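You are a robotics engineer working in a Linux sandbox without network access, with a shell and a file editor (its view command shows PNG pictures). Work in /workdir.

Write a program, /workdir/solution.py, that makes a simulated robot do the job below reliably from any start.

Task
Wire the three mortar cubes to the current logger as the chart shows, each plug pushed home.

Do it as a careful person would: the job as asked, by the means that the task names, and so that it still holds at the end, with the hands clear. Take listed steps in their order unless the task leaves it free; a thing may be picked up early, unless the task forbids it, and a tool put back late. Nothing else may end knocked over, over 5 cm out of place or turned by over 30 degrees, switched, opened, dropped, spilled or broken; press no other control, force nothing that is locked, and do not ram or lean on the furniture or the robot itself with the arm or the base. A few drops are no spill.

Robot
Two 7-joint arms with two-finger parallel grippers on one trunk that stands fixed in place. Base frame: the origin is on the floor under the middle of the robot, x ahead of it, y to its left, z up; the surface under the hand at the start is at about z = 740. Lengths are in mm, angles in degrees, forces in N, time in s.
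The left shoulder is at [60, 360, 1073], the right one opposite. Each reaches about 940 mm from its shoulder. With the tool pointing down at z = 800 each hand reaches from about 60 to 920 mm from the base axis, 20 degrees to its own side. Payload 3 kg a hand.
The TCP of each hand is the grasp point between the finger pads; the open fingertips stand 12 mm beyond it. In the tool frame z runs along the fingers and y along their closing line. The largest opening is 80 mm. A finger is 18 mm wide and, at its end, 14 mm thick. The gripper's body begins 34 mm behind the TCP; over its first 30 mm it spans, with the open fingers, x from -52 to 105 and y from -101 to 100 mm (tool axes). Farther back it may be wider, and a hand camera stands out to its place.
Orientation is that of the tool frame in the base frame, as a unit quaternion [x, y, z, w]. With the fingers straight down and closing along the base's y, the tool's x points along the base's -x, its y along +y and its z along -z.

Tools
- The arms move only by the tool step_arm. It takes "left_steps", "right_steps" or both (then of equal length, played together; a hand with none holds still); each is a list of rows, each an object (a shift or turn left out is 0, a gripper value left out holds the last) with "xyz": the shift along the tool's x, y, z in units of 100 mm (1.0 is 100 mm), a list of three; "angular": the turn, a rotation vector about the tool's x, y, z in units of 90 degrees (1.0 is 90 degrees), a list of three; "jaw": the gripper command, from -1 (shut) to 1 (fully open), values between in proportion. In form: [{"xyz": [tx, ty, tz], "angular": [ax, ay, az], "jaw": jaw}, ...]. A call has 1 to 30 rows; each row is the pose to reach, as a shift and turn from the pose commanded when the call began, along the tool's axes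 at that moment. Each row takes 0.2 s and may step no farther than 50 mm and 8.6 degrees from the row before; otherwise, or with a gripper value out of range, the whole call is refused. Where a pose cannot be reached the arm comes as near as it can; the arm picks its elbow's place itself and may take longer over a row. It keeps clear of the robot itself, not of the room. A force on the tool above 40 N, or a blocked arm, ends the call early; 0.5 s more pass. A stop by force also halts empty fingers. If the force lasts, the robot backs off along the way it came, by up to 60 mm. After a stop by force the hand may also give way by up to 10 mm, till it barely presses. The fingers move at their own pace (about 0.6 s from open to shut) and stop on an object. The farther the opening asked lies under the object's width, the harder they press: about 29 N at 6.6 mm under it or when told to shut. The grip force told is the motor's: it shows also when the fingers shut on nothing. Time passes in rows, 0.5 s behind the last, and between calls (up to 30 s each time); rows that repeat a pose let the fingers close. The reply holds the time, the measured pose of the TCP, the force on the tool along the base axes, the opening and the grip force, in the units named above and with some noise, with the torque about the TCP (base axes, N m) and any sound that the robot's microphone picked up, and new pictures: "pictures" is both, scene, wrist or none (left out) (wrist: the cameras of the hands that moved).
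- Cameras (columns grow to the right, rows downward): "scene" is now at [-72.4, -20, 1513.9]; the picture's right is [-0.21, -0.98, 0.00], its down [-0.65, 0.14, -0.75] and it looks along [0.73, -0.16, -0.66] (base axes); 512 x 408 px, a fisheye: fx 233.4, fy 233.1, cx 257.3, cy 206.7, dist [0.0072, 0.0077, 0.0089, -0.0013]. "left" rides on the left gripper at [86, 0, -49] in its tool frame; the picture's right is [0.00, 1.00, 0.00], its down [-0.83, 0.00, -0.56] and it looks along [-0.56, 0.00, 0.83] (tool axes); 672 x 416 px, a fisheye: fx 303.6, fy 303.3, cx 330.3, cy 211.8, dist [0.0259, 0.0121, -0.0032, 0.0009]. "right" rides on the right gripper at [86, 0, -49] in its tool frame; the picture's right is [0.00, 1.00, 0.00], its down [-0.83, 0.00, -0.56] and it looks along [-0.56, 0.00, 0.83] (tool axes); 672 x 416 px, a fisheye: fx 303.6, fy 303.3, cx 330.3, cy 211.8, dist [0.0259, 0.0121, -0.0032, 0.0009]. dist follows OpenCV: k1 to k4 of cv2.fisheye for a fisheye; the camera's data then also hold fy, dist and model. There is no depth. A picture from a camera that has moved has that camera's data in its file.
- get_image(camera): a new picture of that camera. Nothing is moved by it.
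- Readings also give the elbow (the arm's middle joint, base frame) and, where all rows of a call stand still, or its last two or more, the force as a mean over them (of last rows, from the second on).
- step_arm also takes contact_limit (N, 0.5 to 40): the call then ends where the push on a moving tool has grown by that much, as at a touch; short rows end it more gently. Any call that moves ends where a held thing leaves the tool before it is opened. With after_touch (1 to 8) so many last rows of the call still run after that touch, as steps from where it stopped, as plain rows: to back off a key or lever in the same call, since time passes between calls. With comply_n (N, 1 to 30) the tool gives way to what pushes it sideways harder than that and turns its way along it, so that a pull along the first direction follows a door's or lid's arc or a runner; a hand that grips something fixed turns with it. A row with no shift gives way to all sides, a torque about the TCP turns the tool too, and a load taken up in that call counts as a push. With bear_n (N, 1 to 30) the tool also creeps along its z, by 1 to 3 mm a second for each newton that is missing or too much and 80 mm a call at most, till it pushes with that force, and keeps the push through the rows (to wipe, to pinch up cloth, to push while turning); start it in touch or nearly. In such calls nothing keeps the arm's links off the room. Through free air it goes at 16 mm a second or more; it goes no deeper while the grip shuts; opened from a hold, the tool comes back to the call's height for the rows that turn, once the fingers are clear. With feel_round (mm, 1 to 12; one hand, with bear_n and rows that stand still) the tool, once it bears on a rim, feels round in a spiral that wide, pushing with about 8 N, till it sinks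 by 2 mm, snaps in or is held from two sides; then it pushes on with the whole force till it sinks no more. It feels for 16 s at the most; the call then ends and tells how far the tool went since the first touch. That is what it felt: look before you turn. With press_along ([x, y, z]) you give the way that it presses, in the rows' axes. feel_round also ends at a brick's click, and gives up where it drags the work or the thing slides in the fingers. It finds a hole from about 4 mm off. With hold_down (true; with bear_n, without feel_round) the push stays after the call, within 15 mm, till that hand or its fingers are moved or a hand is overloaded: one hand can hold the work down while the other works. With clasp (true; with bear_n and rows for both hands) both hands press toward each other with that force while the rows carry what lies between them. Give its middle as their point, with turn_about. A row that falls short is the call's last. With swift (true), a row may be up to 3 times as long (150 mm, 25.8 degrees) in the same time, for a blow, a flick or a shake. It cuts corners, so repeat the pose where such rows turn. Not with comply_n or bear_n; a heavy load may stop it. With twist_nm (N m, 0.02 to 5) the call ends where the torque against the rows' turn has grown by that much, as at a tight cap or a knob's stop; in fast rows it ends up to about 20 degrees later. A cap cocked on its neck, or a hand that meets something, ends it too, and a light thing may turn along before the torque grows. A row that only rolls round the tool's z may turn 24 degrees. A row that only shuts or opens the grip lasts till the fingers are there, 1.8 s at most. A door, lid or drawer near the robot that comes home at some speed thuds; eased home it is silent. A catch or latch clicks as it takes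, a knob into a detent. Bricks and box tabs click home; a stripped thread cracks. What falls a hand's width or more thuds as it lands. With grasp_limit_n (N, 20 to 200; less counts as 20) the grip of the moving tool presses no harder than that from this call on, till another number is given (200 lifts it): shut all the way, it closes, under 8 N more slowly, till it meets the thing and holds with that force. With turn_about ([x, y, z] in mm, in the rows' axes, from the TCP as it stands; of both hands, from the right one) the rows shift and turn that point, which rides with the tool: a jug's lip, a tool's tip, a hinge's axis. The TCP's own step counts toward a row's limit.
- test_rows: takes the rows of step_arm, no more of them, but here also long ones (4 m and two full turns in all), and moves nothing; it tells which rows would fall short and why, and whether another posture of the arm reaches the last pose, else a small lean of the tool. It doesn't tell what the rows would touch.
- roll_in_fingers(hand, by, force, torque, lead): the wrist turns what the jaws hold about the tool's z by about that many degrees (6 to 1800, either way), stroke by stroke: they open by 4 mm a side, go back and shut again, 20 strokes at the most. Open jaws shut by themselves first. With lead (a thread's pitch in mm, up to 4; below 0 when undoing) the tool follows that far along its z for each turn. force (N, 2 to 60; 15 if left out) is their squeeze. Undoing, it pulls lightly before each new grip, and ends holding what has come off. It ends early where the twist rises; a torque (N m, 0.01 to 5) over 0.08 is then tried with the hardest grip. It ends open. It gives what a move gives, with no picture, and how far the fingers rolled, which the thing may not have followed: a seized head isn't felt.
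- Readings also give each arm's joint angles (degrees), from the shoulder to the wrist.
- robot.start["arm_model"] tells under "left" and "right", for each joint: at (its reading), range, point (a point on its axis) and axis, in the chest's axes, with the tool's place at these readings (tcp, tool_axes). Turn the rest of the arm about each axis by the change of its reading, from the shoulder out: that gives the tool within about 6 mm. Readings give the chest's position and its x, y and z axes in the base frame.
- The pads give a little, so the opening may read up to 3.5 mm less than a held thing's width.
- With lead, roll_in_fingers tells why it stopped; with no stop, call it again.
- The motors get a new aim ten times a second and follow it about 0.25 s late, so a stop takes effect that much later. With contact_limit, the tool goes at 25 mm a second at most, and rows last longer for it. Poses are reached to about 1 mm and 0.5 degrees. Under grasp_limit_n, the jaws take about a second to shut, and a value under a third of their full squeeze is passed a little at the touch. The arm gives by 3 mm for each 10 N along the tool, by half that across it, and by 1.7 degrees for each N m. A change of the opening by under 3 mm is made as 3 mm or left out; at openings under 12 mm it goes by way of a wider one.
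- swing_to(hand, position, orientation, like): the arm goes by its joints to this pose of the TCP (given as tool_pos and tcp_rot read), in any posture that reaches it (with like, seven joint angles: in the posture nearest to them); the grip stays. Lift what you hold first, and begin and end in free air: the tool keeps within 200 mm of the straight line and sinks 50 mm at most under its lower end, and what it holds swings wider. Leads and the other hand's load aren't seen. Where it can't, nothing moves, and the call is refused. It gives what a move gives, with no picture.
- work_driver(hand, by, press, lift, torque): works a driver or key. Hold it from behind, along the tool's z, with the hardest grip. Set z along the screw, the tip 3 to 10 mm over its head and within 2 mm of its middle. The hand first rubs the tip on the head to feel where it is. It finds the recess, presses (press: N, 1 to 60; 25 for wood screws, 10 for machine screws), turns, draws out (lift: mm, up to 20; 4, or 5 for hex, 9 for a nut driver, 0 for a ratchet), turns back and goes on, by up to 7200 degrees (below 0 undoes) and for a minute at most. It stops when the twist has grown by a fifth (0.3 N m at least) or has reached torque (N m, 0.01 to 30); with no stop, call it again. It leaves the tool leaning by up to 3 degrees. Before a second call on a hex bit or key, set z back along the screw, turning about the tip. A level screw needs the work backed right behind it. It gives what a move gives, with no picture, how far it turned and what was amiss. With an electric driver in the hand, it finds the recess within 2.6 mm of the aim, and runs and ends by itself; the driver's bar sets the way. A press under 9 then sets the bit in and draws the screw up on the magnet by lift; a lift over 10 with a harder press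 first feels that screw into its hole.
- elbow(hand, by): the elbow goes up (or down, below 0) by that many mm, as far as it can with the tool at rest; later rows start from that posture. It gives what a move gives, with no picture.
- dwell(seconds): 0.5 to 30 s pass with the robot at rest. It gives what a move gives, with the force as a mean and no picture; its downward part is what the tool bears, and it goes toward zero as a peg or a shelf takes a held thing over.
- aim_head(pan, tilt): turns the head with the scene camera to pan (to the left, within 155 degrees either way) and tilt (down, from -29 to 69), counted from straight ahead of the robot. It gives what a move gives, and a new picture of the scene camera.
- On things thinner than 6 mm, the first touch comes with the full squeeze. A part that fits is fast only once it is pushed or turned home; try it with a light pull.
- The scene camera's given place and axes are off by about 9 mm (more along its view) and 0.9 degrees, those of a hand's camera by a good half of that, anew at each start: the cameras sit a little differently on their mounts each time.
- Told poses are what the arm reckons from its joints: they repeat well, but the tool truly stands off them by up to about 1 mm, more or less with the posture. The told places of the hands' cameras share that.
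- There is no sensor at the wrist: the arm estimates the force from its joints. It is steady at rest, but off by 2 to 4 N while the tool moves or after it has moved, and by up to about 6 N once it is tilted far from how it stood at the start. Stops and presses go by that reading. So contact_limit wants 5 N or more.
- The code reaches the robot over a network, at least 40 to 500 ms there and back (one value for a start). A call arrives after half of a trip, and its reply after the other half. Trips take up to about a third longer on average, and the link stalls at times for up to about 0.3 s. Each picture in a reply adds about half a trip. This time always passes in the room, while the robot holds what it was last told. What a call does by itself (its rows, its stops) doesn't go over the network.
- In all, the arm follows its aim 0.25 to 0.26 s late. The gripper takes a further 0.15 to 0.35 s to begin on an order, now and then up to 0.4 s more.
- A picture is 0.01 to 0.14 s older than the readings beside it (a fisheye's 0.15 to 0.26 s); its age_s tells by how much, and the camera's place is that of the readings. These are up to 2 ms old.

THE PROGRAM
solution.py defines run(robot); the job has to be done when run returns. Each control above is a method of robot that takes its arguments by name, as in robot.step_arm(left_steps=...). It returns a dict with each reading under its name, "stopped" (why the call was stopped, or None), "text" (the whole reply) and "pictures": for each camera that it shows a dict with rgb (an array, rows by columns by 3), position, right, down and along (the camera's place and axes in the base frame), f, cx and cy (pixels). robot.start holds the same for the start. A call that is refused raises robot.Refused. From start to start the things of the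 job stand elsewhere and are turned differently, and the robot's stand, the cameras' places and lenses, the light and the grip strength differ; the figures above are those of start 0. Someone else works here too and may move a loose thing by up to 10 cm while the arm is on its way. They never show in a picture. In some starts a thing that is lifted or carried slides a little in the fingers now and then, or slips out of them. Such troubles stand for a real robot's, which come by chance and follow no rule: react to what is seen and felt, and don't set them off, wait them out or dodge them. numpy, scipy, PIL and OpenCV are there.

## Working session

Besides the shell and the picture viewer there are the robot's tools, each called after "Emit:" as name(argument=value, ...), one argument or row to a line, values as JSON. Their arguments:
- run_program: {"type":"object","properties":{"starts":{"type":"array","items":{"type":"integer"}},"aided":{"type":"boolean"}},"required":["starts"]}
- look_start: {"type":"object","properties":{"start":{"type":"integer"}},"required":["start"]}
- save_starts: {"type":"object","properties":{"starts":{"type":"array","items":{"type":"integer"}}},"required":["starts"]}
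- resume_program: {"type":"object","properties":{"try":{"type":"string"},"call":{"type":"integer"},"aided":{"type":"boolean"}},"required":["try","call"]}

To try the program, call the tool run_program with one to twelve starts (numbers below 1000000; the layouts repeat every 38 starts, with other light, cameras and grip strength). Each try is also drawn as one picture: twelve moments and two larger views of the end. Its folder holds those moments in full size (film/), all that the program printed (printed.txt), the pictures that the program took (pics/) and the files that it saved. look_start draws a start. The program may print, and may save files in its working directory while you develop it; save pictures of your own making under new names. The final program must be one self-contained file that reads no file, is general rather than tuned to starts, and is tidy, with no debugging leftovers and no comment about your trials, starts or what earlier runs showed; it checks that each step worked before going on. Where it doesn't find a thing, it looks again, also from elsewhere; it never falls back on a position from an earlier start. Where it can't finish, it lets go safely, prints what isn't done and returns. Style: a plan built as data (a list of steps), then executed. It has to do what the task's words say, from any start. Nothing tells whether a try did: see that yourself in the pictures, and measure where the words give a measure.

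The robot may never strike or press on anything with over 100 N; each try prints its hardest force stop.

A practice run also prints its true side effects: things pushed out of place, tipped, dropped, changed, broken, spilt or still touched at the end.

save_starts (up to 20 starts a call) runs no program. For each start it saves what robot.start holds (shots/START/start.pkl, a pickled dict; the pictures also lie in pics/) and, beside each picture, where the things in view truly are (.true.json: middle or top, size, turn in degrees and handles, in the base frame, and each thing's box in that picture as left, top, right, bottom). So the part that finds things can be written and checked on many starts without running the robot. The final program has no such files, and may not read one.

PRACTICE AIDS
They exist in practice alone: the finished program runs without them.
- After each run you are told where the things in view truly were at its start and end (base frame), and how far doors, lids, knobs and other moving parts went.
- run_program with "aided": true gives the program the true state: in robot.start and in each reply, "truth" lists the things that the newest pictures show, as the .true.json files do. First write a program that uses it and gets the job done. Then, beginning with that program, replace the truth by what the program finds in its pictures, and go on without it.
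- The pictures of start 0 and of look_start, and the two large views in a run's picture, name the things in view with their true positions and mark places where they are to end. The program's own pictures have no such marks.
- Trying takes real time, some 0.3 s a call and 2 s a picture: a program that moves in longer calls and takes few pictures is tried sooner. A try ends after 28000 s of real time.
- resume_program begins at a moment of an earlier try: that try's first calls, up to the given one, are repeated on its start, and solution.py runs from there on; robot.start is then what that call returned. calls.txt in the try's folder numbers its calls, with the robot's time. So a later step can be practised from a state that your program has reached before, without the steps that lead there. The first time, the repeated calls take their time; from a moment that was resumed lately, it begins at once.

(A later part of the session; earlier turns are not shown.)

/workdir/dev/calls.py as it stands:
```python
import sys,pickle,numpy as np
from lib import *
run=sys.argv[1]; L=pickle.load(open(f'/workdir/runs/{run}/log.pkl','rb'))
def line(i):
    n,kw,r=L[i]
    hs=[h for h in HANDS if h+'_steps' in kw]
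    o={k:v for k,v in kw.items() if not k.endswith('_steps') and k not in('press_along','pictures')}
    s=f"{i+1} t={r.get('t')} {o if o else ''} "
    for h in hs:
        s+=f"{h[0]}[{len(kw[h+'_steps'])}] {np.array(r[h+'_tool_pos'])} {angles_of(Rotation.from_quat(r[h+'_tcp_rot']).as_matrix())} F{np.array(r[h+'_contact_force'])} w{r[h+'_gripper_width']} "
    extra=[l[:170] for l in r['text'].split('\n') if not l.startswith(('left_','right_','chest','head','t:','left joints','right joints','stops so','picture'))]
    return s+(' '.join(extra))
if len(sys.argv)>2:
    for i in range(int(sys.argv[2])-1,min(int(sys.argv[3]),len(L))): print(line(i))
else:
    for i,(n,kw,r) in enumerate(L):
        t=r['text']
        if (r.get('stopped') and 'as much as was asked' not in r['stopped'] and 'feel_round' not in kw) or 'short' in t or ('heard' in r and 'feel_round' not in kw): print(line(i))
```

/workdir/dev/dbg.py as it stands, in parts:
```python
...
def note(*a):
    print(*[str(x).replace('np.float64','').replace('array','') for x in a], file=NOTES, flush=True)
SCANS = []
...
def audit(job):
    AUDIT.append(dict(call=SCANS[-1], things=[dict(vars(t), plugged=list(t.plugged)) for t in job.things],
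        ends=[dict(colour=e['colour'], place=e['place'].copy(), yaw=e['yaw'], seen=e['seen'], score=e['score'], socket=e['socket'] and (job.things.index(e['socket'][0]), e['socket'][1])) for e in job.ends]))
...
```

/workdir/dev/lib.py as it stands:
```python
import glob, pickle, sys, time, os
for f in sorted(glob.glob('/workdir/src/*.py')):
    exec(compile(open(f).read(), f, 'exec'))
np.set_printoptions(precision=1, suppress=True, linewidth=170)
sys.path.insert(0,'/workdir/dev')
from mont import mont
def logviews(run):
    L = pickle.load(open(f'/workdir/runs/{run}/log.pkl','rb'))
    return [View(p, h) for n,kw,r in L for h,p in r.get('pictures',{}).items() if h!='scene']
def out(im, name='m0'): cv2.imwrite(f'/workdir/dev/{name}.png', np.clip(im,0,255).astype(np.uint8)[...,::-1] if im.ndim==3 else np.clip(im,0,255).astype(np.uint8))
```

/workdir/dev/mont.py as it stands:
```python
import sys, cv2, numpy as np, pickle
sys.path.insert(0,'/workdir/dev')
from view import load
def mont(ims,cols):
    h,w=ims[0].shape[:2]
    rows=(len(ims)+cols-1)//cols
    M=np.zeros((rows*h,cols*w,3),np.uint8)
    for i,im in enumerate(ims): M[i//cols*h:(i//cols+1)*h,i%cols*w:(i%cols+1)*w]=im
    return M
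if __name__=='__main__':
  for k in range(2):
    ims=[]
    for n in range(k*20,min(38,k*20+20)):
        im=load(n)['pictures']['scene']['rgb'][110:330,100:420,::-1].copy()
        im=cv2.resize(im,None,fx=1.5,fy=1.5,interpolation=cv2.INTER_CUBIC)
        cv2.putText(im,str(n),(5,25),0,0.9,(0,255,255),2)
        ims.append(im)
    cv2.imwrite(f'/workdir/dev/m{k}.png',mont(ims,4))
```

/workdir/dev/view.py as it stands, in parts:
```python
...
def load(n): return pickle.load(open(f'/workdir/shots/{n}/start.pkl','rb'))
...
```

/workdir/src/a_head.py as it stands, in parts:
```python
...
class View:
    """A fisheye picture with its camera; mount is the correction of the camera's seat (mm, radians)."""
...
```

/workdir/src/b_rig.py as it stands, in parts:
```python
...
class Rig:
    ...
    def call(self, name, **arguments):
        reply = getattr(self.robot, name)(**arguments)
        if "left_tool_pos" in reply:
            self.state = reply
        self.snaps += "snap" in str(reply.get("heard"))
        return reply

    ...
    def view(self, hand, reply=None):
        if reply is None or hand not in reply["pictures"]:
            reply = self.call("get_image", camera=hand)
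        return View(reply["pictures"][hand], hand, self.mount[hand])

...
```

```bash
cd /workdir; for s in 0 4 19; do echo "== $s"; grep -v "inspect\|hover\|label" runs/013_start$s/notes.txt | cut -c1-175; done
```

```text
== 0
things [(([690.8, -76.7, 778.9]), 1.1), (([661.6, 268.4, 798.9]), 1.5), (([696.8, 152.2, 798.9]), -3.1), (([ 672.8, -298.6,  800. ]), 2.9)]
edge 379.8485179753583
plug red 2 [612.  19.] -104 seen True -> the logger 4 t 35.5 call 16
 choice rake left cost 0.86 trouble 0.06 tilt 20.0 yaw 0 along -18
 rake [639.3  31.1 745.5] 20.0 touch 3.8 way 52
plug red 2 [559.2  16.5] -106 seen True -> the logger 4 t 61.3 call 29
 choice cable left cost 1.62 trouble 0.31 tilt 4.0 yaw -99 along -70
 draw out 70 touch 0.7 width 2.3
 lay down (([475.3,  12.4, 745.5]), -99) 1.35
  tug [575.3  84.  769.5] [-1.5  1.5 -0.1] to [576.4  84.2 885. ] call 36
plug red 2 [459.3 -53.4] -118 seen True -> the logger 4 t 107.8 call 48
 choice plug left cost 0.18 trouble 0.0 tilt 10.0 yaw -118 along -4
 touch 0.7 rise 0.0 opening 22.0 width 10.1
 lined up {0, 1, 2, 4, 5} [ 0.4 -0.4 -0. ] 1.2 w 10.5 F [-1.8  0.8  0.1] side False
 feel 4 12.0 [17.3  0.3  0.7] [-0.2 -0.2  0.4] snap [16.7, 0.9, 0.9] [-3.   0.9  0.7] 10.1 hand): it sank and bears again, or is held fro call 61
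 shove 25.0 width 1.2 1.2 went [13.5 -5.5 -1.3] of 30 snap False hand): the force on the tool changed by as muc call 66
 glare 1.0 slid 14.1 home True
 refound the logger [699.8 -80.1 778.9] 4.8 moved [-2.4 -3.2  0. ] looks 1
plug red 3 [653.2   5.3] -104 seen True -> cube B 0 t 177.8 call 77
 choice rake left cost 0.86 trouble 0.06 tilt 30.0 yaw 0 along -17
 rake [678.7  16.9 745.5] 30.0 touch 3.8 way 92
  tug [618.5  16.8 759.9] [-2.9 -0.5 -0.2] to [569.7  16.6 759.2] call 84
  tug [604.4  17.  759.5] [-0.3  0.3 -0.6] to [569.7  16.6 759.2] call 85
plug red 3 [557.5   0.3] -128 seen True -> cube B 0 t 207.9 call 92
 choice cable left cost 1.34 trouble 0.0 tilt 4.0 yaw -128 along -30
 draw out 30 touch 0.7 width 2.0
 lay down (([483.5, -76.6, 745.5]), -129) 1.54
  tug [576.6  24.3 825.1] [ 0.   1.2 -0.9] to [577.   24.9 885. ] call 99
  tug [569.   16.7 884.6] [-0.9  0.4  2.1] to [483.8 -76.2 885. ] call 101
plug red 3 [463.1 -98.2] -136 seen True -> cube B 0 t 259.1 call 112
 choice plug left cost 0.2 trouble 0.0 tilt 10.0 yaw -134 along -4
 touch 0.5 rise 0.0 opening 22.0 width 10.5
  tug [489.7 -56.3 887.5] [-0.5  1.4  1.2] to [600.1 149.5 905. ] call 122
  tug [576.2 111.4 902.8] [ 0.7 -0.6 -0.3] to [600.1 149.5 905. ] call 123
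 lined up {0, 1} [ 0.8 -0.1  0. ] -3.0 w 10.1 F [-0.6  0.   0.6] side False
 feel 4 12.0 [12.3  0.3  0.7] [-0.2 -0.2  0. ] None [6.8, -0.1, 0.2] [-2.7 -0.2 -2.1] 10.1 hand): it sank and bears again, or is held fro call 128
 lined up {0, 1} [-6.2  0.6  0. ] -3.2 w 10.1 F [-0.1  2.3 -0.8] side False
 feel 4 12.0 [14.3  0.7  0.4] [ 0.1 -0.3  0.5] None [8.9, 0.2, 0.3] [-2.4  1.2  0.1] 10.1 hand): it sank and bears again, or is held fro call 135
== 4
things [(([760.2,  19.5, 778.9]), -0.1), (([736.1, 364.8, 797.8]), 0.1), (([705.3, 240.9, 798.4]), 2.6), (([ 759.6, -214.3,  800. ]), 0.2)]
edge 432.23043612960566
plug red 1 [511.4 203.8] -40 seen True -> cube A 0 t 32.5 call 16
 choice plug left cost 0.09 trouble 0.0 tilt 10.0 yaw -40 along -4
 touch 0.3 rise 0.0 opening 22.0 width 10.1
 lined up {0} [0.6 1.1 0. ] 0.1 w 10.1 F [ 0.7 -0.5  1.5] side False
 feel 4 12.0 [37.3  1.5  0.9] [-1.4 -2.3  0.2] None [36.6, 2.4, 1.1] [-1.5  0.   2.4] 10.1 hand): it sank and bears again, or is held fro call 29
 lined up {0} [-36.3   0.6   0. ] 0.1 w 10.1 F [0.4 1.2 1.4] side False
 feel 4 12.0 [42.   1.7  1. ] [-1.  -1.9  0.5] None [41.7, 2.5, 1.9] [-16.6   2.3   5.2] 10.1  call 36
  tug [694.6 389.9 810.5] [-3.3  1.3  2.3] to [690.  390.5 885. ] call 38
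  tug [693.7 390.1 810.8] [-4.8  1.   2.5] to [690.  390.5 885. ] call 39
  tug [693.2 390.  811. ] [-2.5 -0.2  2.7] to [690.  390.5 885. ] call 40
  tug [689.7 387.2 810.7] [-3.5  0.3  0.8] to [507.5 208.1 811. ] call 41
  tug [683.6 380.6 811.1] [-3.7 -1.9  2.4] to [507.5 208.1 811. ] call 42
SETBACK a cable was caught call 48
 not shown cube A
 refound cube A [721.2 353.1 797.8] 8.5 moved [-46.5 -13.4   0. ] looks 1
plug red 1 [509.6 204.2] -34 seen True -> cube A 0 t 138.8 call 55
 choice plug left cost 0.95 trouble 0.06 tilt 10.0 yaw -35 along -10
 touch 0.5 rise 0.0 opening 22.0 width 10.1
 lined up {0} [0.3 1.2 0. ] 8.5 w 10.1 F [0.5 1.7 0.8] side False
 feel 4 12.0 [44.5  7.7 -1.5] [ 2.7 -3.8 -0. ] None [42.4, 11.6, 2.0] [-10.1   0.3   2.1] 10.1  call 67
 lined up {0} [ 4. 11.  0.] 8.5 w 10.1 F [1.6 1.6 1.1] side False
 feel 4 12.0 [7.2 2.2 1.9] [-0.5 -0.4 -0.4] None [6.2, 3.3, 2.8] [-7.   0.8 -2.4] 10.3  call 74
 shove 25.0 width 1.5 1.5 went [ 3.9  0.5 -1.2] of 25 snap False hand): the force on the tool changed by as muc call 83
 shove 33.0 width 1.5 1.5 went [19.7 -0.2 -0.6] of 25 snap True  call 84
 glare 0.34 slid 4.9 home True
plug red 0 [504.6 176.5] -106 seen True -> the logger 2 t 238.5 call 91
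 choice plug left cost 0.17 trouble 0.0 tilt 10.0 yaw -106 along -4
 touch 0.5 rise 0.0 opening 22.0 width 10.1
 lined up {0, 1, 2, 3, 4, 5} [-1. -0. -0.] 0.3 w 10.1 F [0.  1.  2.4] side False
 feel 4 12.0 [14.7  0.   1. ] [ 0.2 -0.6  0.1] None [6.5, -0.2, 0.5] [-0.9  1.3  1. ] 10.1 hand): it sank and bears again, or is held fro call 104
 glare 0.37 slid -3.4 home False
 refound the logger [759.   19.2 778.9] 0.3 moved [-0.4 -0.3  0. ] looks 1
 refound the logger [759.3  19.  778.9] 0.3 moved [ 0.3 -0.3  0. ] looks 1
 refound the logger [759.4  18.8 778.9] 0.3 moved [ 0.1 -0.1  0. ] looks 1
 refound the logger [759.6  19.2 778.9] 0.3 moved [0.2 0.3 0. ] looks 1
 refound the logger [759.5  19.2 778.9] 0.3 moved [-0.1  0.1 -0. ] looks 1
 refound the logger [759.2  18.3 778.9] 0.3 moved [-0.3 -0.9 -0. ] looks 1
 refound the logger [759.6  19.2 778.9] 0.3 moved [0.4 0.9 0. ] looks 1
== 19
things [(([688.7, -24.9, 777.7]), -2.3), (([644.3, 334.5, 796.7]), -6.1), (([709.9, 194.8, 796.7]), 0.7), (([ 691.6, -243. ,  798.4]), -30.8)]
edge 378.66253684781066
plug red 1 [471.3 107.4] -52 seen True -> cube A 0 t 30.8 call 14
 choice plug left cost 0.11 trouble 0.0 tilt 10.0 yaw -52 along -4
 touch 0.5 rise 0.0 opening 22.0 width 10.2
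 lined up {0} [0.8 0.5 0. ] -6.1 w 10.2 F [ 0.  -0.4 -1.6] side False
 feel 4 12.0 [53.6  4.8 -4. ] [-1.5 -5.   0.2] None [50.6, 0.6, -0.6] [-8.6 -0.1  1. ] 10.2  call 27
 lined up {0} [0.5 5.2 0. ] -6.1 w 10.2 F [ 0.3  0.9 -3.2] side False
 feel 4 12.0 [14.3  1.7  0.4] [0.5 0.2 0. ] None [12.5, 0.0, 0.7] [ 0.   0.5 -1. ] 10.2 hand): it sank and bears again, or is held fro call 34
 glare 1.87 slid -3.7 home False
 refound cube A [700.8 336.8 796.7] -16.0 moved [7.9 1.7 0. ] looks 1
 refound cube A [702.9 336.4 796.7] -16.6 moved [ 2.1 -0.4  0. ] looks 1
 refound cube A [701.9 337.  796.7] -16.0 moved [-1.1  0.5  0. ] looks 1
 refound cube A [702.6 336.3 796.7] -16.4 moved [ 0.7 -0.7  0. ] looks 1
 refound cube A [702.3 337.2 796.7] -16.3 moved [-0.3  0.9  0. ] looks 1
 refound cube A [702.5 336.8 796.7] -16.2 moved [ 0.2 -0.4  0. ] looks 1
 refound cube A [702.3 337.4 796.7] -16.1 moved [-0.2  0.7  0. ] looks 1
 refound cube A [702.1 336.7 796.7] -16.1 moved [-0.2 -0.7  0. ] looks 1
 refound cube A [701.9 337.4 796.7] -16.0 moved [-0.2  0.7  0. ] looks 1
 refound cube A [702.  336.2 796.7] -16.3 moved [ 0.1 -1.2  0. ] looks 1
 refound cube A [702.3 337.1 796.7] -16.3 moved [0.3 0.9 0. ] looks 1
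 refound cube A [701.9 336.6 796.7] -16.2 moved [-0.5 -0.5  0. ] looks 1
 refound cube A [702.3 337.4 796.7] -16.1 moved [0.4 0.8 0. ] looks 1
 refound cube A [703.2 336.  796.7] -16.2 moved [ 0.9 -1.3  0. ] looks 1
 not shown cube B
 refound cube B [710.3 195.4 796.7] 0.1 moved [ 0.5  0.6 -0. ] looks 4
 not shown cube C
 refound cube C [ 692.1 -242.6  798.4] -30.6 moved [ 0.5  0.4 -0. ] looks 1
plug red 0 [432.4  73.7] -32 seen True -> the logger 2 t 222.9 call 117
 choice plug right cost 0.09 trouble 0.0 tilt 10.0 yaw -32 along -4
 touch 0.8 rise 0.0 opening 22.0 width 10.2
 lined up {2, 3, 4, 5} [ 0.6 -0.4  0. ] -2.4 w 10.2 F [ 1.3  0.  -2.3] side False
 feel 4 12.0 [13.9  0.3  2.8] [ 0.4 -0.2  0.2] None [13.8, -1.0, 4.1] [ 0.4  0.8 -2.1] 10.2  hand): it sank and bears again, or is held fr call 135
 shove 25.0 width 1.2 0.9 went [21.5  1.  -1. ] of 165 snap True  hand): the force on the tool changed by as mu call 140
 glare 1.0 slid 18.1 home True
 refound the logger [706.3 -25.9 777.7] -2.1 moved [ 2. -0. -0.] looks 1
 not shown cube C
 refound cube C [ 692.  -243.   798.4] -30.4 moved [-0.  -0.4  0. ] looks 1
plug black 10 [ 597.9 -136.6] 105 seen True -> cube B 1 t 298.2 call 150
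 choice rake left cost 0.86 trouble 0.06 tilt 20.0 yaw 0 along -18
 rake [ 623.5 -147.5  745.5] 20.0 touch 0.3 way 20
 not shown cube B
 refound cube B [709.9 196.  796.7] 0.1 moved [-0.5  0.6 -0. ] looks 1
 not shown cube C
```

```bash
cd /workdir; for s in 5 7 11; do echo "== $s"; grep -v "inspect\|hover\|label\|^things\|^edge" runs/013_start$s/notes.txt | cut -c1-150 | sed 's/hand): it sank and bears.*call/SANK/; s/hand): the force on the tool changed.*call/LIM/'; done; cd dev; python3 calls.py 013_start4 27 37 | cut -c1-250;  python3 calls.py 013_start0 61 68 | cut -c1-200
```

```text
== 5
plug red 4 [600.4 139.1] -120 seen True -> the logger 2 t 33.7 call 16
 choice rake left cost 0.92 trouble 0.12 tilt 20.0 yaw 0 along -36
 rake [639.6 157.9 745.5] 20.0 touch 0.4 way 28
plug red 4 [578.3 136.5] -116 seen True -> the logger 2 t 58.0 call 29
 choice plug left cost 0.58 trouble 0.4 tilt 10.0 yaw -116 along -4
 touch 3.2 rise 3.8 opening 22.0 width 10.1
 lined up {0, 2, 3, 4, 5} [ 0.4 -0.2  0. ] -2.7 w 10.1 F [ 1.6  0.  -0.9] side False
 feel 4 12.0 [12.1 -0.5 -1.1] [ 0.  -2.7  0.3] None [6.6, -0.4, 1.0] [-1.  -2.8 -1.3] 9.8 SANK 42
 glare 0.52 slid -5.9 home False
 refound the logger [688.8 -27.4 778.6] -2.6 moved [-0.3  1.4  0. ] looks 1
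 shove 25.0 width 1.4 1.4 went [25.  -4.9 -1.6] of 165 snap True and): the force on the tool changed by as much call 66
 refound the logger [705.9 -31.3 778.6] -1.9 moved [-0.1 -3.2  0. ] looks 1
 not shown cube A
 refound cube A [647.4 311.  799.4] 10.9 moved [0.8 0.9 0. ] looks 1
plug red 5 [634.9 117.7] -112 seen True -> cube A 0 t 160.0 call 79
 choice rake left cost 0.84 trouble 0.04 tilt 20.0 yaw 0 along -22
 rake [664.7 128.2 745.5] 20.0 touch -0.1 way 52
 not shown cube A
 refound cube A [647.1 310.4 799.4] 10.7 moved [-0.2 -0.6  0. ] looks 1
plug red 5 [580.2 115.5] -108 seen True -> cube A 0 t 187.5 call 93
 choice plug left cost 0.67 trouble 0.5 tilt 10.0 yaw -109 along -4
 touch 3.3 rise 3.8 opening 22.0 width 10.1
 lined up {0, 1} [-0.8  0.1 -0. ] 11.0 w 10.1 F [ 0.7 -2.9 -2. ] side False
 feel 4 12.0 [56.4  1.2 -1.6] [-2.9 -3.5  0.6] snap [43.1, 11.3, 0.8] [-9.6 -2.5  0.2] 9.8  call 105
 glare 1.0 slid 38.2 home True
 refound cube A [682.6 317.4 799.4] 8.1 moved [1.6 0.1 0. ] looks 1
plug black 9 [596.5 -58.3] 108 seen True -> cube B 1 t 249.8 call 117
 choice rake left cost 0.86 trouble 0.06 tilt 20.0 yaw 0 along -30
 rake [628.2 -77.3 745.5] 20.0 touch 0.0 way 52
  tug [591.4 -77.7 755.1] [ 0.1 -0.2 -1. ] to [561.  -77.4 754.8] call 127
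plug black 9 [540.  -59.5] 116 seen True -> cube B 1 t 281.2 call 134
 choice plug right cost 0.24 trouble 0.0 tilt 22.0 yaw 116 along -4
 touch 0.4 rise 0.0 opening 22.0 width 10.1
  tug [607.5 144.1 905.1] [-0.1 -0.8  3. ] to [608.8 143.7 905. ] call 143
 lined up {0, 1} [1.4 1.2 0. ] -0.0 w 10.1 F [ 0.2 -0.7  1.7] side False
 feel 4 12.0 [17.4 -1.1  0.5] [-0.2 -0.5 -0.9] None [14.7, -0.5, 1.3] [-2.1  0.   2.4] 10.1  SANK 148
== 7
plug black 10 [ 533.4 -162.6] 34 seen True -> cube C 1 t 35.4 call 16
 choice plug right cost 0.09 trouble 0.0 tilt 10.0 yaw 35 along -4
 touch 0.1 rise 0.0 opening 22.0 width 10.4
  tug [ 528.8 -163.3  788.4] [-1.3 -0.9  0.1] to [ 529.2 -163.9  885. ] call 24
 lined up {1} [-0.4 -0.6  0. ] 3.2 w 10.4 F [-1.7  0.6  1.3] side False
 feel 4 12.0 [53.1 -3.1 -0.7] [ 1.4  0.1 -0.6] None [42.0, -0.2, -1.0] [-7.6 -1.2  2.2] 10.2  call 30
  tug [ 738.6 -342.9  806.7] [-4.3 -1.2  0.2] to [ 736.3 -343.2  885. ] call 32
  tug [ 738.3 -342.9  806.7] [-3.2 -0.9  0.8] to [ 736.3 -343.2  885. ] call 33
  tug [ 737.9 -343.2  806.6] [-2.7 -2.8  1.5] to [ 736.3 -343.2  885. ] call 34
  tug [ 733.2 -339.1  806.6] [-5.  -0.5  3.2] to [ 529.8 -164.8  806.6] call 35
  tug [ 728.5 -336.2  806.5] [-4.7 -2.3  1.5] to [ 529.8 -164.8  806.6] call 36
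  tug [ 724.9 -332.7  806.5] [-6.6 -1.   2.4] to [ 529.8 -164.8  806.6] call 37
SETBACK a cable was caught call 40
 swing refused left [ 687.8   21.8 1000. ] it found no way there; nothing moved
 not shown cube C
 refound cube C [ 748.9 -308.2  799.1] 2.1 moved [-63.1   5.2   0. ] looks 1
plug black 10 [ 534.2 -161.7] 34 seen False -> cube C 1 t 135.3 call 56
SETBACK the plug was not found call 56
 swing refused left [ 687.8   21.8 1000. ] it found no way there; nothing moved
plug black 10 [ 470.6 -125.7] -94 seen True -> cube C 1 t 161.1 call 69
SETBACK a plug was not where it had been seen call 71
 swing refused left [ 687.8   21.8 1000. ] it found no way there; nothing moved
plug black 10 [ 470.3 -125.9] -94 seen True -> cube C 1 t 195.1 call 84
SETBACK a plug was not where it had been seen call 86
 swing refused left [ 687.8   21.8 1000. ] it found no way there; nothing moved
plug black 10 [ 470.3 -125.1] -94 seen True -> cube C 1 t 228.9 call 99
SETBACK a plug was not where it had been seen call 101
plug black 10 [ 470.  -125.7] -94 seen True -> cube C 1 t 264.7 call 114
SETBACK a plug was not where it had been seen call 116
 swing refused left [ 687.8   21.8 1000. ] it found no way there; nothing moved
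plug black 10 [ 469.8 -125.6] -93 seen True -> cube C 1 t 299.2 call 129
SETBACK a plug was not where it had been seen call 131
== 11
plug red 4 [465.  132.5] -99 seen True -> cube A 0 t 30.1 call 14
 choice cable left cost 1.43 trouble 0.12 tilt 4.0 yaw -99 along -46
 draw out 46 touch 0.8 width 2.4
 lay down (([579.7,  84.1, 745.5]), -99) 1.53
  tug [472.6 178.  766. ] [-2.6  1.3 -1.9] to [472.8 177.9 885. ] call 21
plug red 4 [571.9  38.3] -107 seen True -> cube A 0 t 75.6 call 33
 choice plug left cost 0.17 trouble 0.0 tilt 10.0 yaw -107 along -4
 touch 1.2 rise 0.0 opening 22.0 width 10.5
 lined up {0} [1.4 0.8 0. ] 9.7 w 10.5 F [-0.5 -0.5  0.5] side False
 feel 4 12.0 [16.6  1.9  0.2] [-0.  -0.5 -0.5] snap [5.9, 3.1, 0.2] [-0.7  1.4  1.5] 10.5 SANK 46
 shove 25.0 width 1.4 1.4 went [33.8  4.2 -0.9] of 95 snap False and): the force on the tool changed by as much call 52
 glare 0.79 slid 33.3 home True
 refound cube A [709.7 368.9 799.3] 3.8 moved [-0.   3.5  0. ] looks 1
 not shown cube A
 refound cube A [709.4 369.8 799.3] 3.9 moved [-0.3  0.8  0. ] looks 1
plug red 5 [408.1 146.8] -121 seen True -> the logger 2 t 155.2 call 62
 choice cable left cost 1.96 trouble 0.62 tilt 4.0 yaw -131 along -109
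 draw out 110 touch 0.7 width 2.4
 lay down (([593.1, 166.4, 745.5]), -101) 2.59
 not shown cube A
 refound cube A [710.1 369.9 799.3] 3.8 moved [0.7 0.1 0. ] looks 1
plug red 5 [547.3  66.4] -111 seen True -> the logger 2 t 203.7 call 81
 choice plug left cost 0.73 trouble 0.56 tilt 10.0 yaw -112 along -4
 touch 4.2 rise 3.8 opening 22.0 width 10.5
  tug [593.7  70.9 898.2] [-0.9  1.5  0.3] to [611.7  70.8 905. ] call 89
 lined up {0, 1, 2, 3, 4, 5} [ 0.8 -0.5  0. ] 0.1 w 10.2 F [-0.3  0.1  0.1] side False
 feel 4 12.0 [10.3 -0.3  0.1] [-0.1 -0.7  0.1] None [7.2, -0.1, 0.0] [-3.1  1.1  0.8] 10.2 SANK 94
 shove 25.0 width 2.4 2.0 went [ 4.6 -1.  -0.4] of 165 snap True LIM 99
 glare 0.29 slid -2.5 home True
plug black 10 [459.7 -34.5] 104 seen True -> cube C 1 t 255.0 call 106
 choice cable right cost 1.5 trouble 0.18 tilt 4.0 yaw 102 along -54
 draw out 54 touch 0.3 width 2.7
 lay down (([582.8, -74.7, 745.5]), 101) 1.27
 not shown cube A
 refound cube A [710.4 369.4 799.3] 3.7 moved [ 0.3 -0.5  0. ] looks 1
plug black 10 [574.5 -22.1] 101 seen True -> cube C 1 t 304.3 call 126
 choice plug right cost 0.16 trouble 0.0 tilt 10.0 yaw 102 along -4
 touch 0.1 rise 0.0 opening 22.0 width 10.2
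27 t=64.6  l[7] [671.6 388.  805.7] [ 0.5  9.9 -0. ] F[-0.6  1.3  2. ] w10.1 
28 t=65.8  l[3] [685.9 388.  805.7] [ 0.5  9.8 -0. ] F[-1.9  0.9  1.5] w10.1 
29 t=75.6 {'bear_n': 12.0, 'feel_round': 4} l[10] [735.4 390.1 808.7] [-1.3  7.7  0.2] F[-1.5  0.   2.4] w10.1 the left tool went since the first touch: [36.6, 2.4, 1.1] stopped in row 10 (left hand): it sank and bears again, or is held from two side
30 t=77.8  l[8] [690.5 389.5 808.3] [-1.2  7.6  0.2] F[1.  1.3 2. ] w10.1 
31 t=81.4 {'contact_limit': 5.0} l[5] [690.3 389.4 884.7] [-1.2  7.6  0.2] F[ 1.6  0.9 -1.9] w10.1 
32 t=83.7 {'contact_limit': 5.0} l[3] [669.1 357.4 905.3] [-0.1 10.2  0.1] F[0.9 1.1 1.2] w10.1 
33 t=84.7  l[2] [669.2 357.6 905.1] [-0.1 10.1  0.1] F[0.4 1.2 1.4] w10.1 
34 t=86.7  l[6] [666.6 388.1 806.6] [ 0.5 10.2  0.1] F[-0.8  0.5  2.4] w10.1 
35 t=87.8  l[3] [681.6 388.  805.4] [ 0.5 10.1  0.1] F[-1.   1.4  1.2] w10.1 
36 t=97.2 {'bear_n': 12.0, 'feel_round': 4} l[10] [735.  390.6 808.5] [-0.8  8.1  0.5] F[-16.6   2.3   5.2] w10.1 the left tool went since the first touch: [41.7, 2.5, 1.9]
37 t=99.4  l[8] [697.2 389.9 810. ] [-0.8  8.9  0.5] F[8.  1.  0.9] w10.1 
61 t=146.9 {'bear_n': 12.0, 'feel_round': 4} l[10] [ 671.6 -149.2  787.7] [1.  9.8 0.4] F[-3.   0.9  0.7] w10.1 the left tool went since the first touch: [16.7, 0.9, 0.9] heard: snap stopped in row 10
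62 t=148.8  l[4] [ 671.6 -149.2  787.7] [1.  9.8 0.4] F[-2.2  1.6  0.7] w22.2 
63 t=150.0  l[3] [ 650.7 -150.1  784.4] [1.  9.8 0.4] F[ 0.9  0.5 -0.8] w22.2 
64 t=None {'camera': 'left'} taken
65 t=152.2  l[4] [ 651.  -150.   784.9] [1.  9.8 0.4] F[ 0.5  0.6 -0.3] w1.2 
66 t=157.4 {'contact_limit': 25.0} l[26] [ 664.6 -155.2  783.6] [0.6 8.7 0.5] F[-1.7  0.5 -0.4] w1.2 stopped in row 23 (left hand): the force on the tool changed by as much as was asked; the commanded
67 t=159.3  l[4] [ 665.9 -154.2  783.8] [0.6 8.7 0.5] F[ 1.   0.9 -1.4] w22.2 
68 t=160.8  l[4] [ 665.5 -154.1  828.8] [0.6 8.8 0.5] F[ 1.8 -1.3  1.1] w22.2 
```

```bash
cd /workdir/dev; cat > t18.py <<'E'
from lib import *
ims=[]
for s in (0,4,5,11,19):
    L=pickle.load(open(f'/workdir/runs/013_start{s}/log.pkl','rb')); mount,A=pickle.load(open(f'/workdir/runs/013_start{s}/audit.pkl','rb'))
    k=0
    for i,(n,kw,r) in enumerate(L):
        if n=='get_image' and k<2 and 'feel_round' in str([L[j][1].keys() for j in range(i-4,i)]):
            h=kw['camera']; v=View(r['pictures'][h],h,mount[h]); k+=1
            im=v.rgb.copy()
            for g in v.rings: cv2.circle(im,tuple(int(a) for a in g['pixel']),22,(0,255,0),1)
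            print(s,i+1,L[i-1][2][h+'_tool_pos'],[(int(g['red']),g['place'].round(1),round(g['quality'],2)) for g in v.rings][:4])
            im=np.ascontiguousarray(im[::-1,::-1][:260,110:570]); cv2.putText(im,f'{s}:{i+1}',(5,16),0,0.55,(255,255,0),1); ims.append(im)
out(mont(ims,3))
E
python3 t18.py | sed 's/array//g; s/np.float64//g'; cat ../runs/010_start*/notes.txt ../runs/009_start*/notes.txt | grep " feel 4" | python3 -c "
import sys,re,numpy as np
R=[]
for l in sys.stdin:
    m=re.findall(r'\[([^\]]*)\]',l)
    if len(m)>=4 and 'snap' in l:
        p=np.array(m[0].split(),float); w=np.array(m[2].split(','),float); R.append([*p,*w])
R=np.array(R); G=R[R[:,0]<21]; print(len(R),len(G)); first=G[:,0]-G[:,3]
for name,S in (('direct',G[first>4.5]),('rim',G[first<=4.5])):
    print(name,len(S),'final lat,vert mean',S[:,1:3].mean(0).round(2),'sd',S[:,1:3].std(0).round(2),'went mean',S[:,4:].mean(0).round(2),'sd',S[:,4:].std(0).round(2))
print(np.sort(first).round(1))
print(G[np.argsort(first)][:,[1,2,4,5]].round(1).tolist())
"
```

```text
0 64 [650.7, -150.1, 784.4] [(1, ([690. , -55.2, 779.5]), (0.96)), (0, ([689.7,  -4.8, 779.3]), (0.95)), (0, ([924.7,  80.1, 770.9]), (0.94))]
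0 138 [653.8, 177.6, 805.5] [(1, ([689.3,  37.5, 779.4]), (0.97)), (0, ([662.3, 246.4, 799. ]), (0.94)), (1, ([655.4, 176.7, 807. ]), (0.87)), (1, ([691.5, 175.8, 800.5]), (0.84))]
4 77 [711.9, 387.9, 806.9] [(0, ([731.8, 373.6, 802. ]), (0.81))]
4 107 [715.0, 41.2, 784.4] [(1, ([760.6, 135.3, 778.2]), (0.96)), (1, ([760.9, -52. , 778.9]), (0.96)), (0, ([761. , -95.9, 779. ]), (0.96)), (1, ([749.1,  40.4, 771.7]), (0.84))]
5 45 [642.8, -5.0, 784.7] [(1, ([694.7,  86.6, 779.4]), (0.97)), (1, ([ 686.4, -100.6,  779.2]), (0.94)), (0, ([ 684.1, -144.1,  779.2]), (0.96)), (1, ([677.4,  -6.7, 782.7]), (0.85))]
5 108 [642.9, 332.9, 806.2] [(0, ([710.6, 173.1, 798.4]), (0.97)), (1, ([709.8, 217.7, 798.6]), (0.97)), (0, ([778.6, 144.2, 804.1]), (0.8))]
11 49 [633.8, 376.5, 805.0] [(1, ([691.1, 266.7, 799.9]), (0.97)), (1, ([655.1, 381. , 804.1]), (0.81)), (1, ([631.7, 377.8, 808.9]), (0.83))]
11 97 [663.3, 40.7, 784.6] [(0, ([712.2, -97.4, 779.1]), (0.96)), (1, ([711.4, 134.9, 779.2]), (0.97)), (1, ([710.9, -52.4, 779.4]), (0.96)), (1, ([657.8,  42.2, 789.9]), (0.85))]
19 37 [651.3, 363.7, 803.0] [(1, ([710.3, 218.3, 797.7]), (0.96)), (1, ([707.2, 359. , 797.4]), (0.96)), (0, ([679.2, 342.1, 794.1]), (0.83))]
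19 138 [644.7, -1.3, 783.8] [(0, ([ 683.6, -139.8,  779.5]), (0.96)), (1, ([684.9, -95.6, 779.7]), (0.95)), (1, ([654. ,  -2.3, 786.9]), (0.8)), (0, ([ 965.4, -369.6,  793.2]), (0.94))]
77 54
direct 14 final lat,vert mean [-0.78 -0.56] sd [0.79 1.1 ] went mean [-0.09  0.56] sd [0.61 0.54]
rim 40 final lat,vert mean [-0.28  0.37] sd [0.65 0.89] went mean [-0.13  1.65] sd [0.57 1.08]
[-5.8 -2.5 -1.8 -1.6 -1.3 -1.  -0.6 -0.5 -0.4 -0.4 -0.1  0.3  0.6  0.6
  0.6  1.   1.2  1.3  1.5  1.5  1.5  1.5  1.6  1.6  1.6  1.7  1.7  1.8
  1.8  1.9  1.9  2.   2.2  2.7  2.7  2.8  3.4  3.7  4.3  4.3  4.7  6.
  6.   6.4  6.7  6.7  6.8  6.8  7.4  7.6 10.5 12.2 12.5 12.6]
[[1.2, -0.1, 1.1, 2.5], [-1.2, 0.4, -0.7, 1.1], [-0.9, 1.7, -0.5, 2.6], [-0.4, 0.3, 0.4, 1.1], [-0.4, -1.4, -1.3, 1.5], [-0.1, 2.1, -0.6, 4.0], [-0.9, 1.1, -1.1, 3.4], [-0.1, 1.3, 0.3, 3.2], [-0.1, 0.3, 0.2, 1.7], [0.7, 0.2, 0.5, 3.9], [-0.8, 1.3, 0.3, 1.7], [-0.2, 1.2, 0.3, 1.6], [-0.7, 0.2, -0.3, 0.5], [0.5, 1.2, 0.5, 3.1], [-0.2, 1.5, 0.6, 3.1], [0.6, 0.1, 0.5, 1.1], [-1.3, 0.8, -0.3, 2.0], [0.1, 0.7, -0.2, 1.4], [-0.3, 0.8, -0.8, 1.8], [-0.9, 1.2, -0.7, 1.5], [0.9, 0.4, 0.4, 3.4], [-0.5, -0.8, -0.1, 1.0], [-1.3, 0.7, -1.3, 0.8], [-0.5, -1.4, -0.9, -0.9], [-0.3, 0.8, -0.1, 1.9], [-0.5, -0.2, 0.2, 0.4], [-0.9, 0.8, -0.9, 2.5], [-0.6, -0.3, -0.3, 1.3], [-0.6, 0.4, 0.3, 0.5], [-1.0, 0.2, -0.2, 1.4], [-0.9, 0.5, -0.6, 2.0], [0.4, 0.8, 0.4, 0.4], [0.3, -0.7, 0.4, 1.0], [-0.3, 0.8, -0.2, 1.7], [0.7, -0.2, 0.7, 0.9], [0.0, 0.4, 0.0, 0.1], [-1.1, 0.6, -0.4, 0.7], [-0.9, 0.7, -0.5, 0.4], [0.9, -1.9, 0.1, 1.7], [0.4, -1.8, -0.4, 2.0], [0.9, 0.6, 0.1, 0.7], [-0.1, -1.9, 0.0, 0.2], [-2.4, -0.5, -2.1, 0.5], [-1.0, -1.0, 0.0, 2.0], [-1.3, -1.4, 0.1, 0.5], [-1.0, -2.7, -0.3, 0.9], [-1.4, -0.0, 0.1, 0.3], [-0.8, -2.2, 0.2, 1.5], [-0.7, -0.7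, -0.1, 0.2], [-0.5, 0.1, -0.2, 0.1], [0.4, 0.5, 0.8, 0.2], [-0.4, 1.1, -0.1, 0.2], [-1.3, 0.1, 0.1, 0.2], [-1.3, 0.2, 0.1, 0.4]]
```

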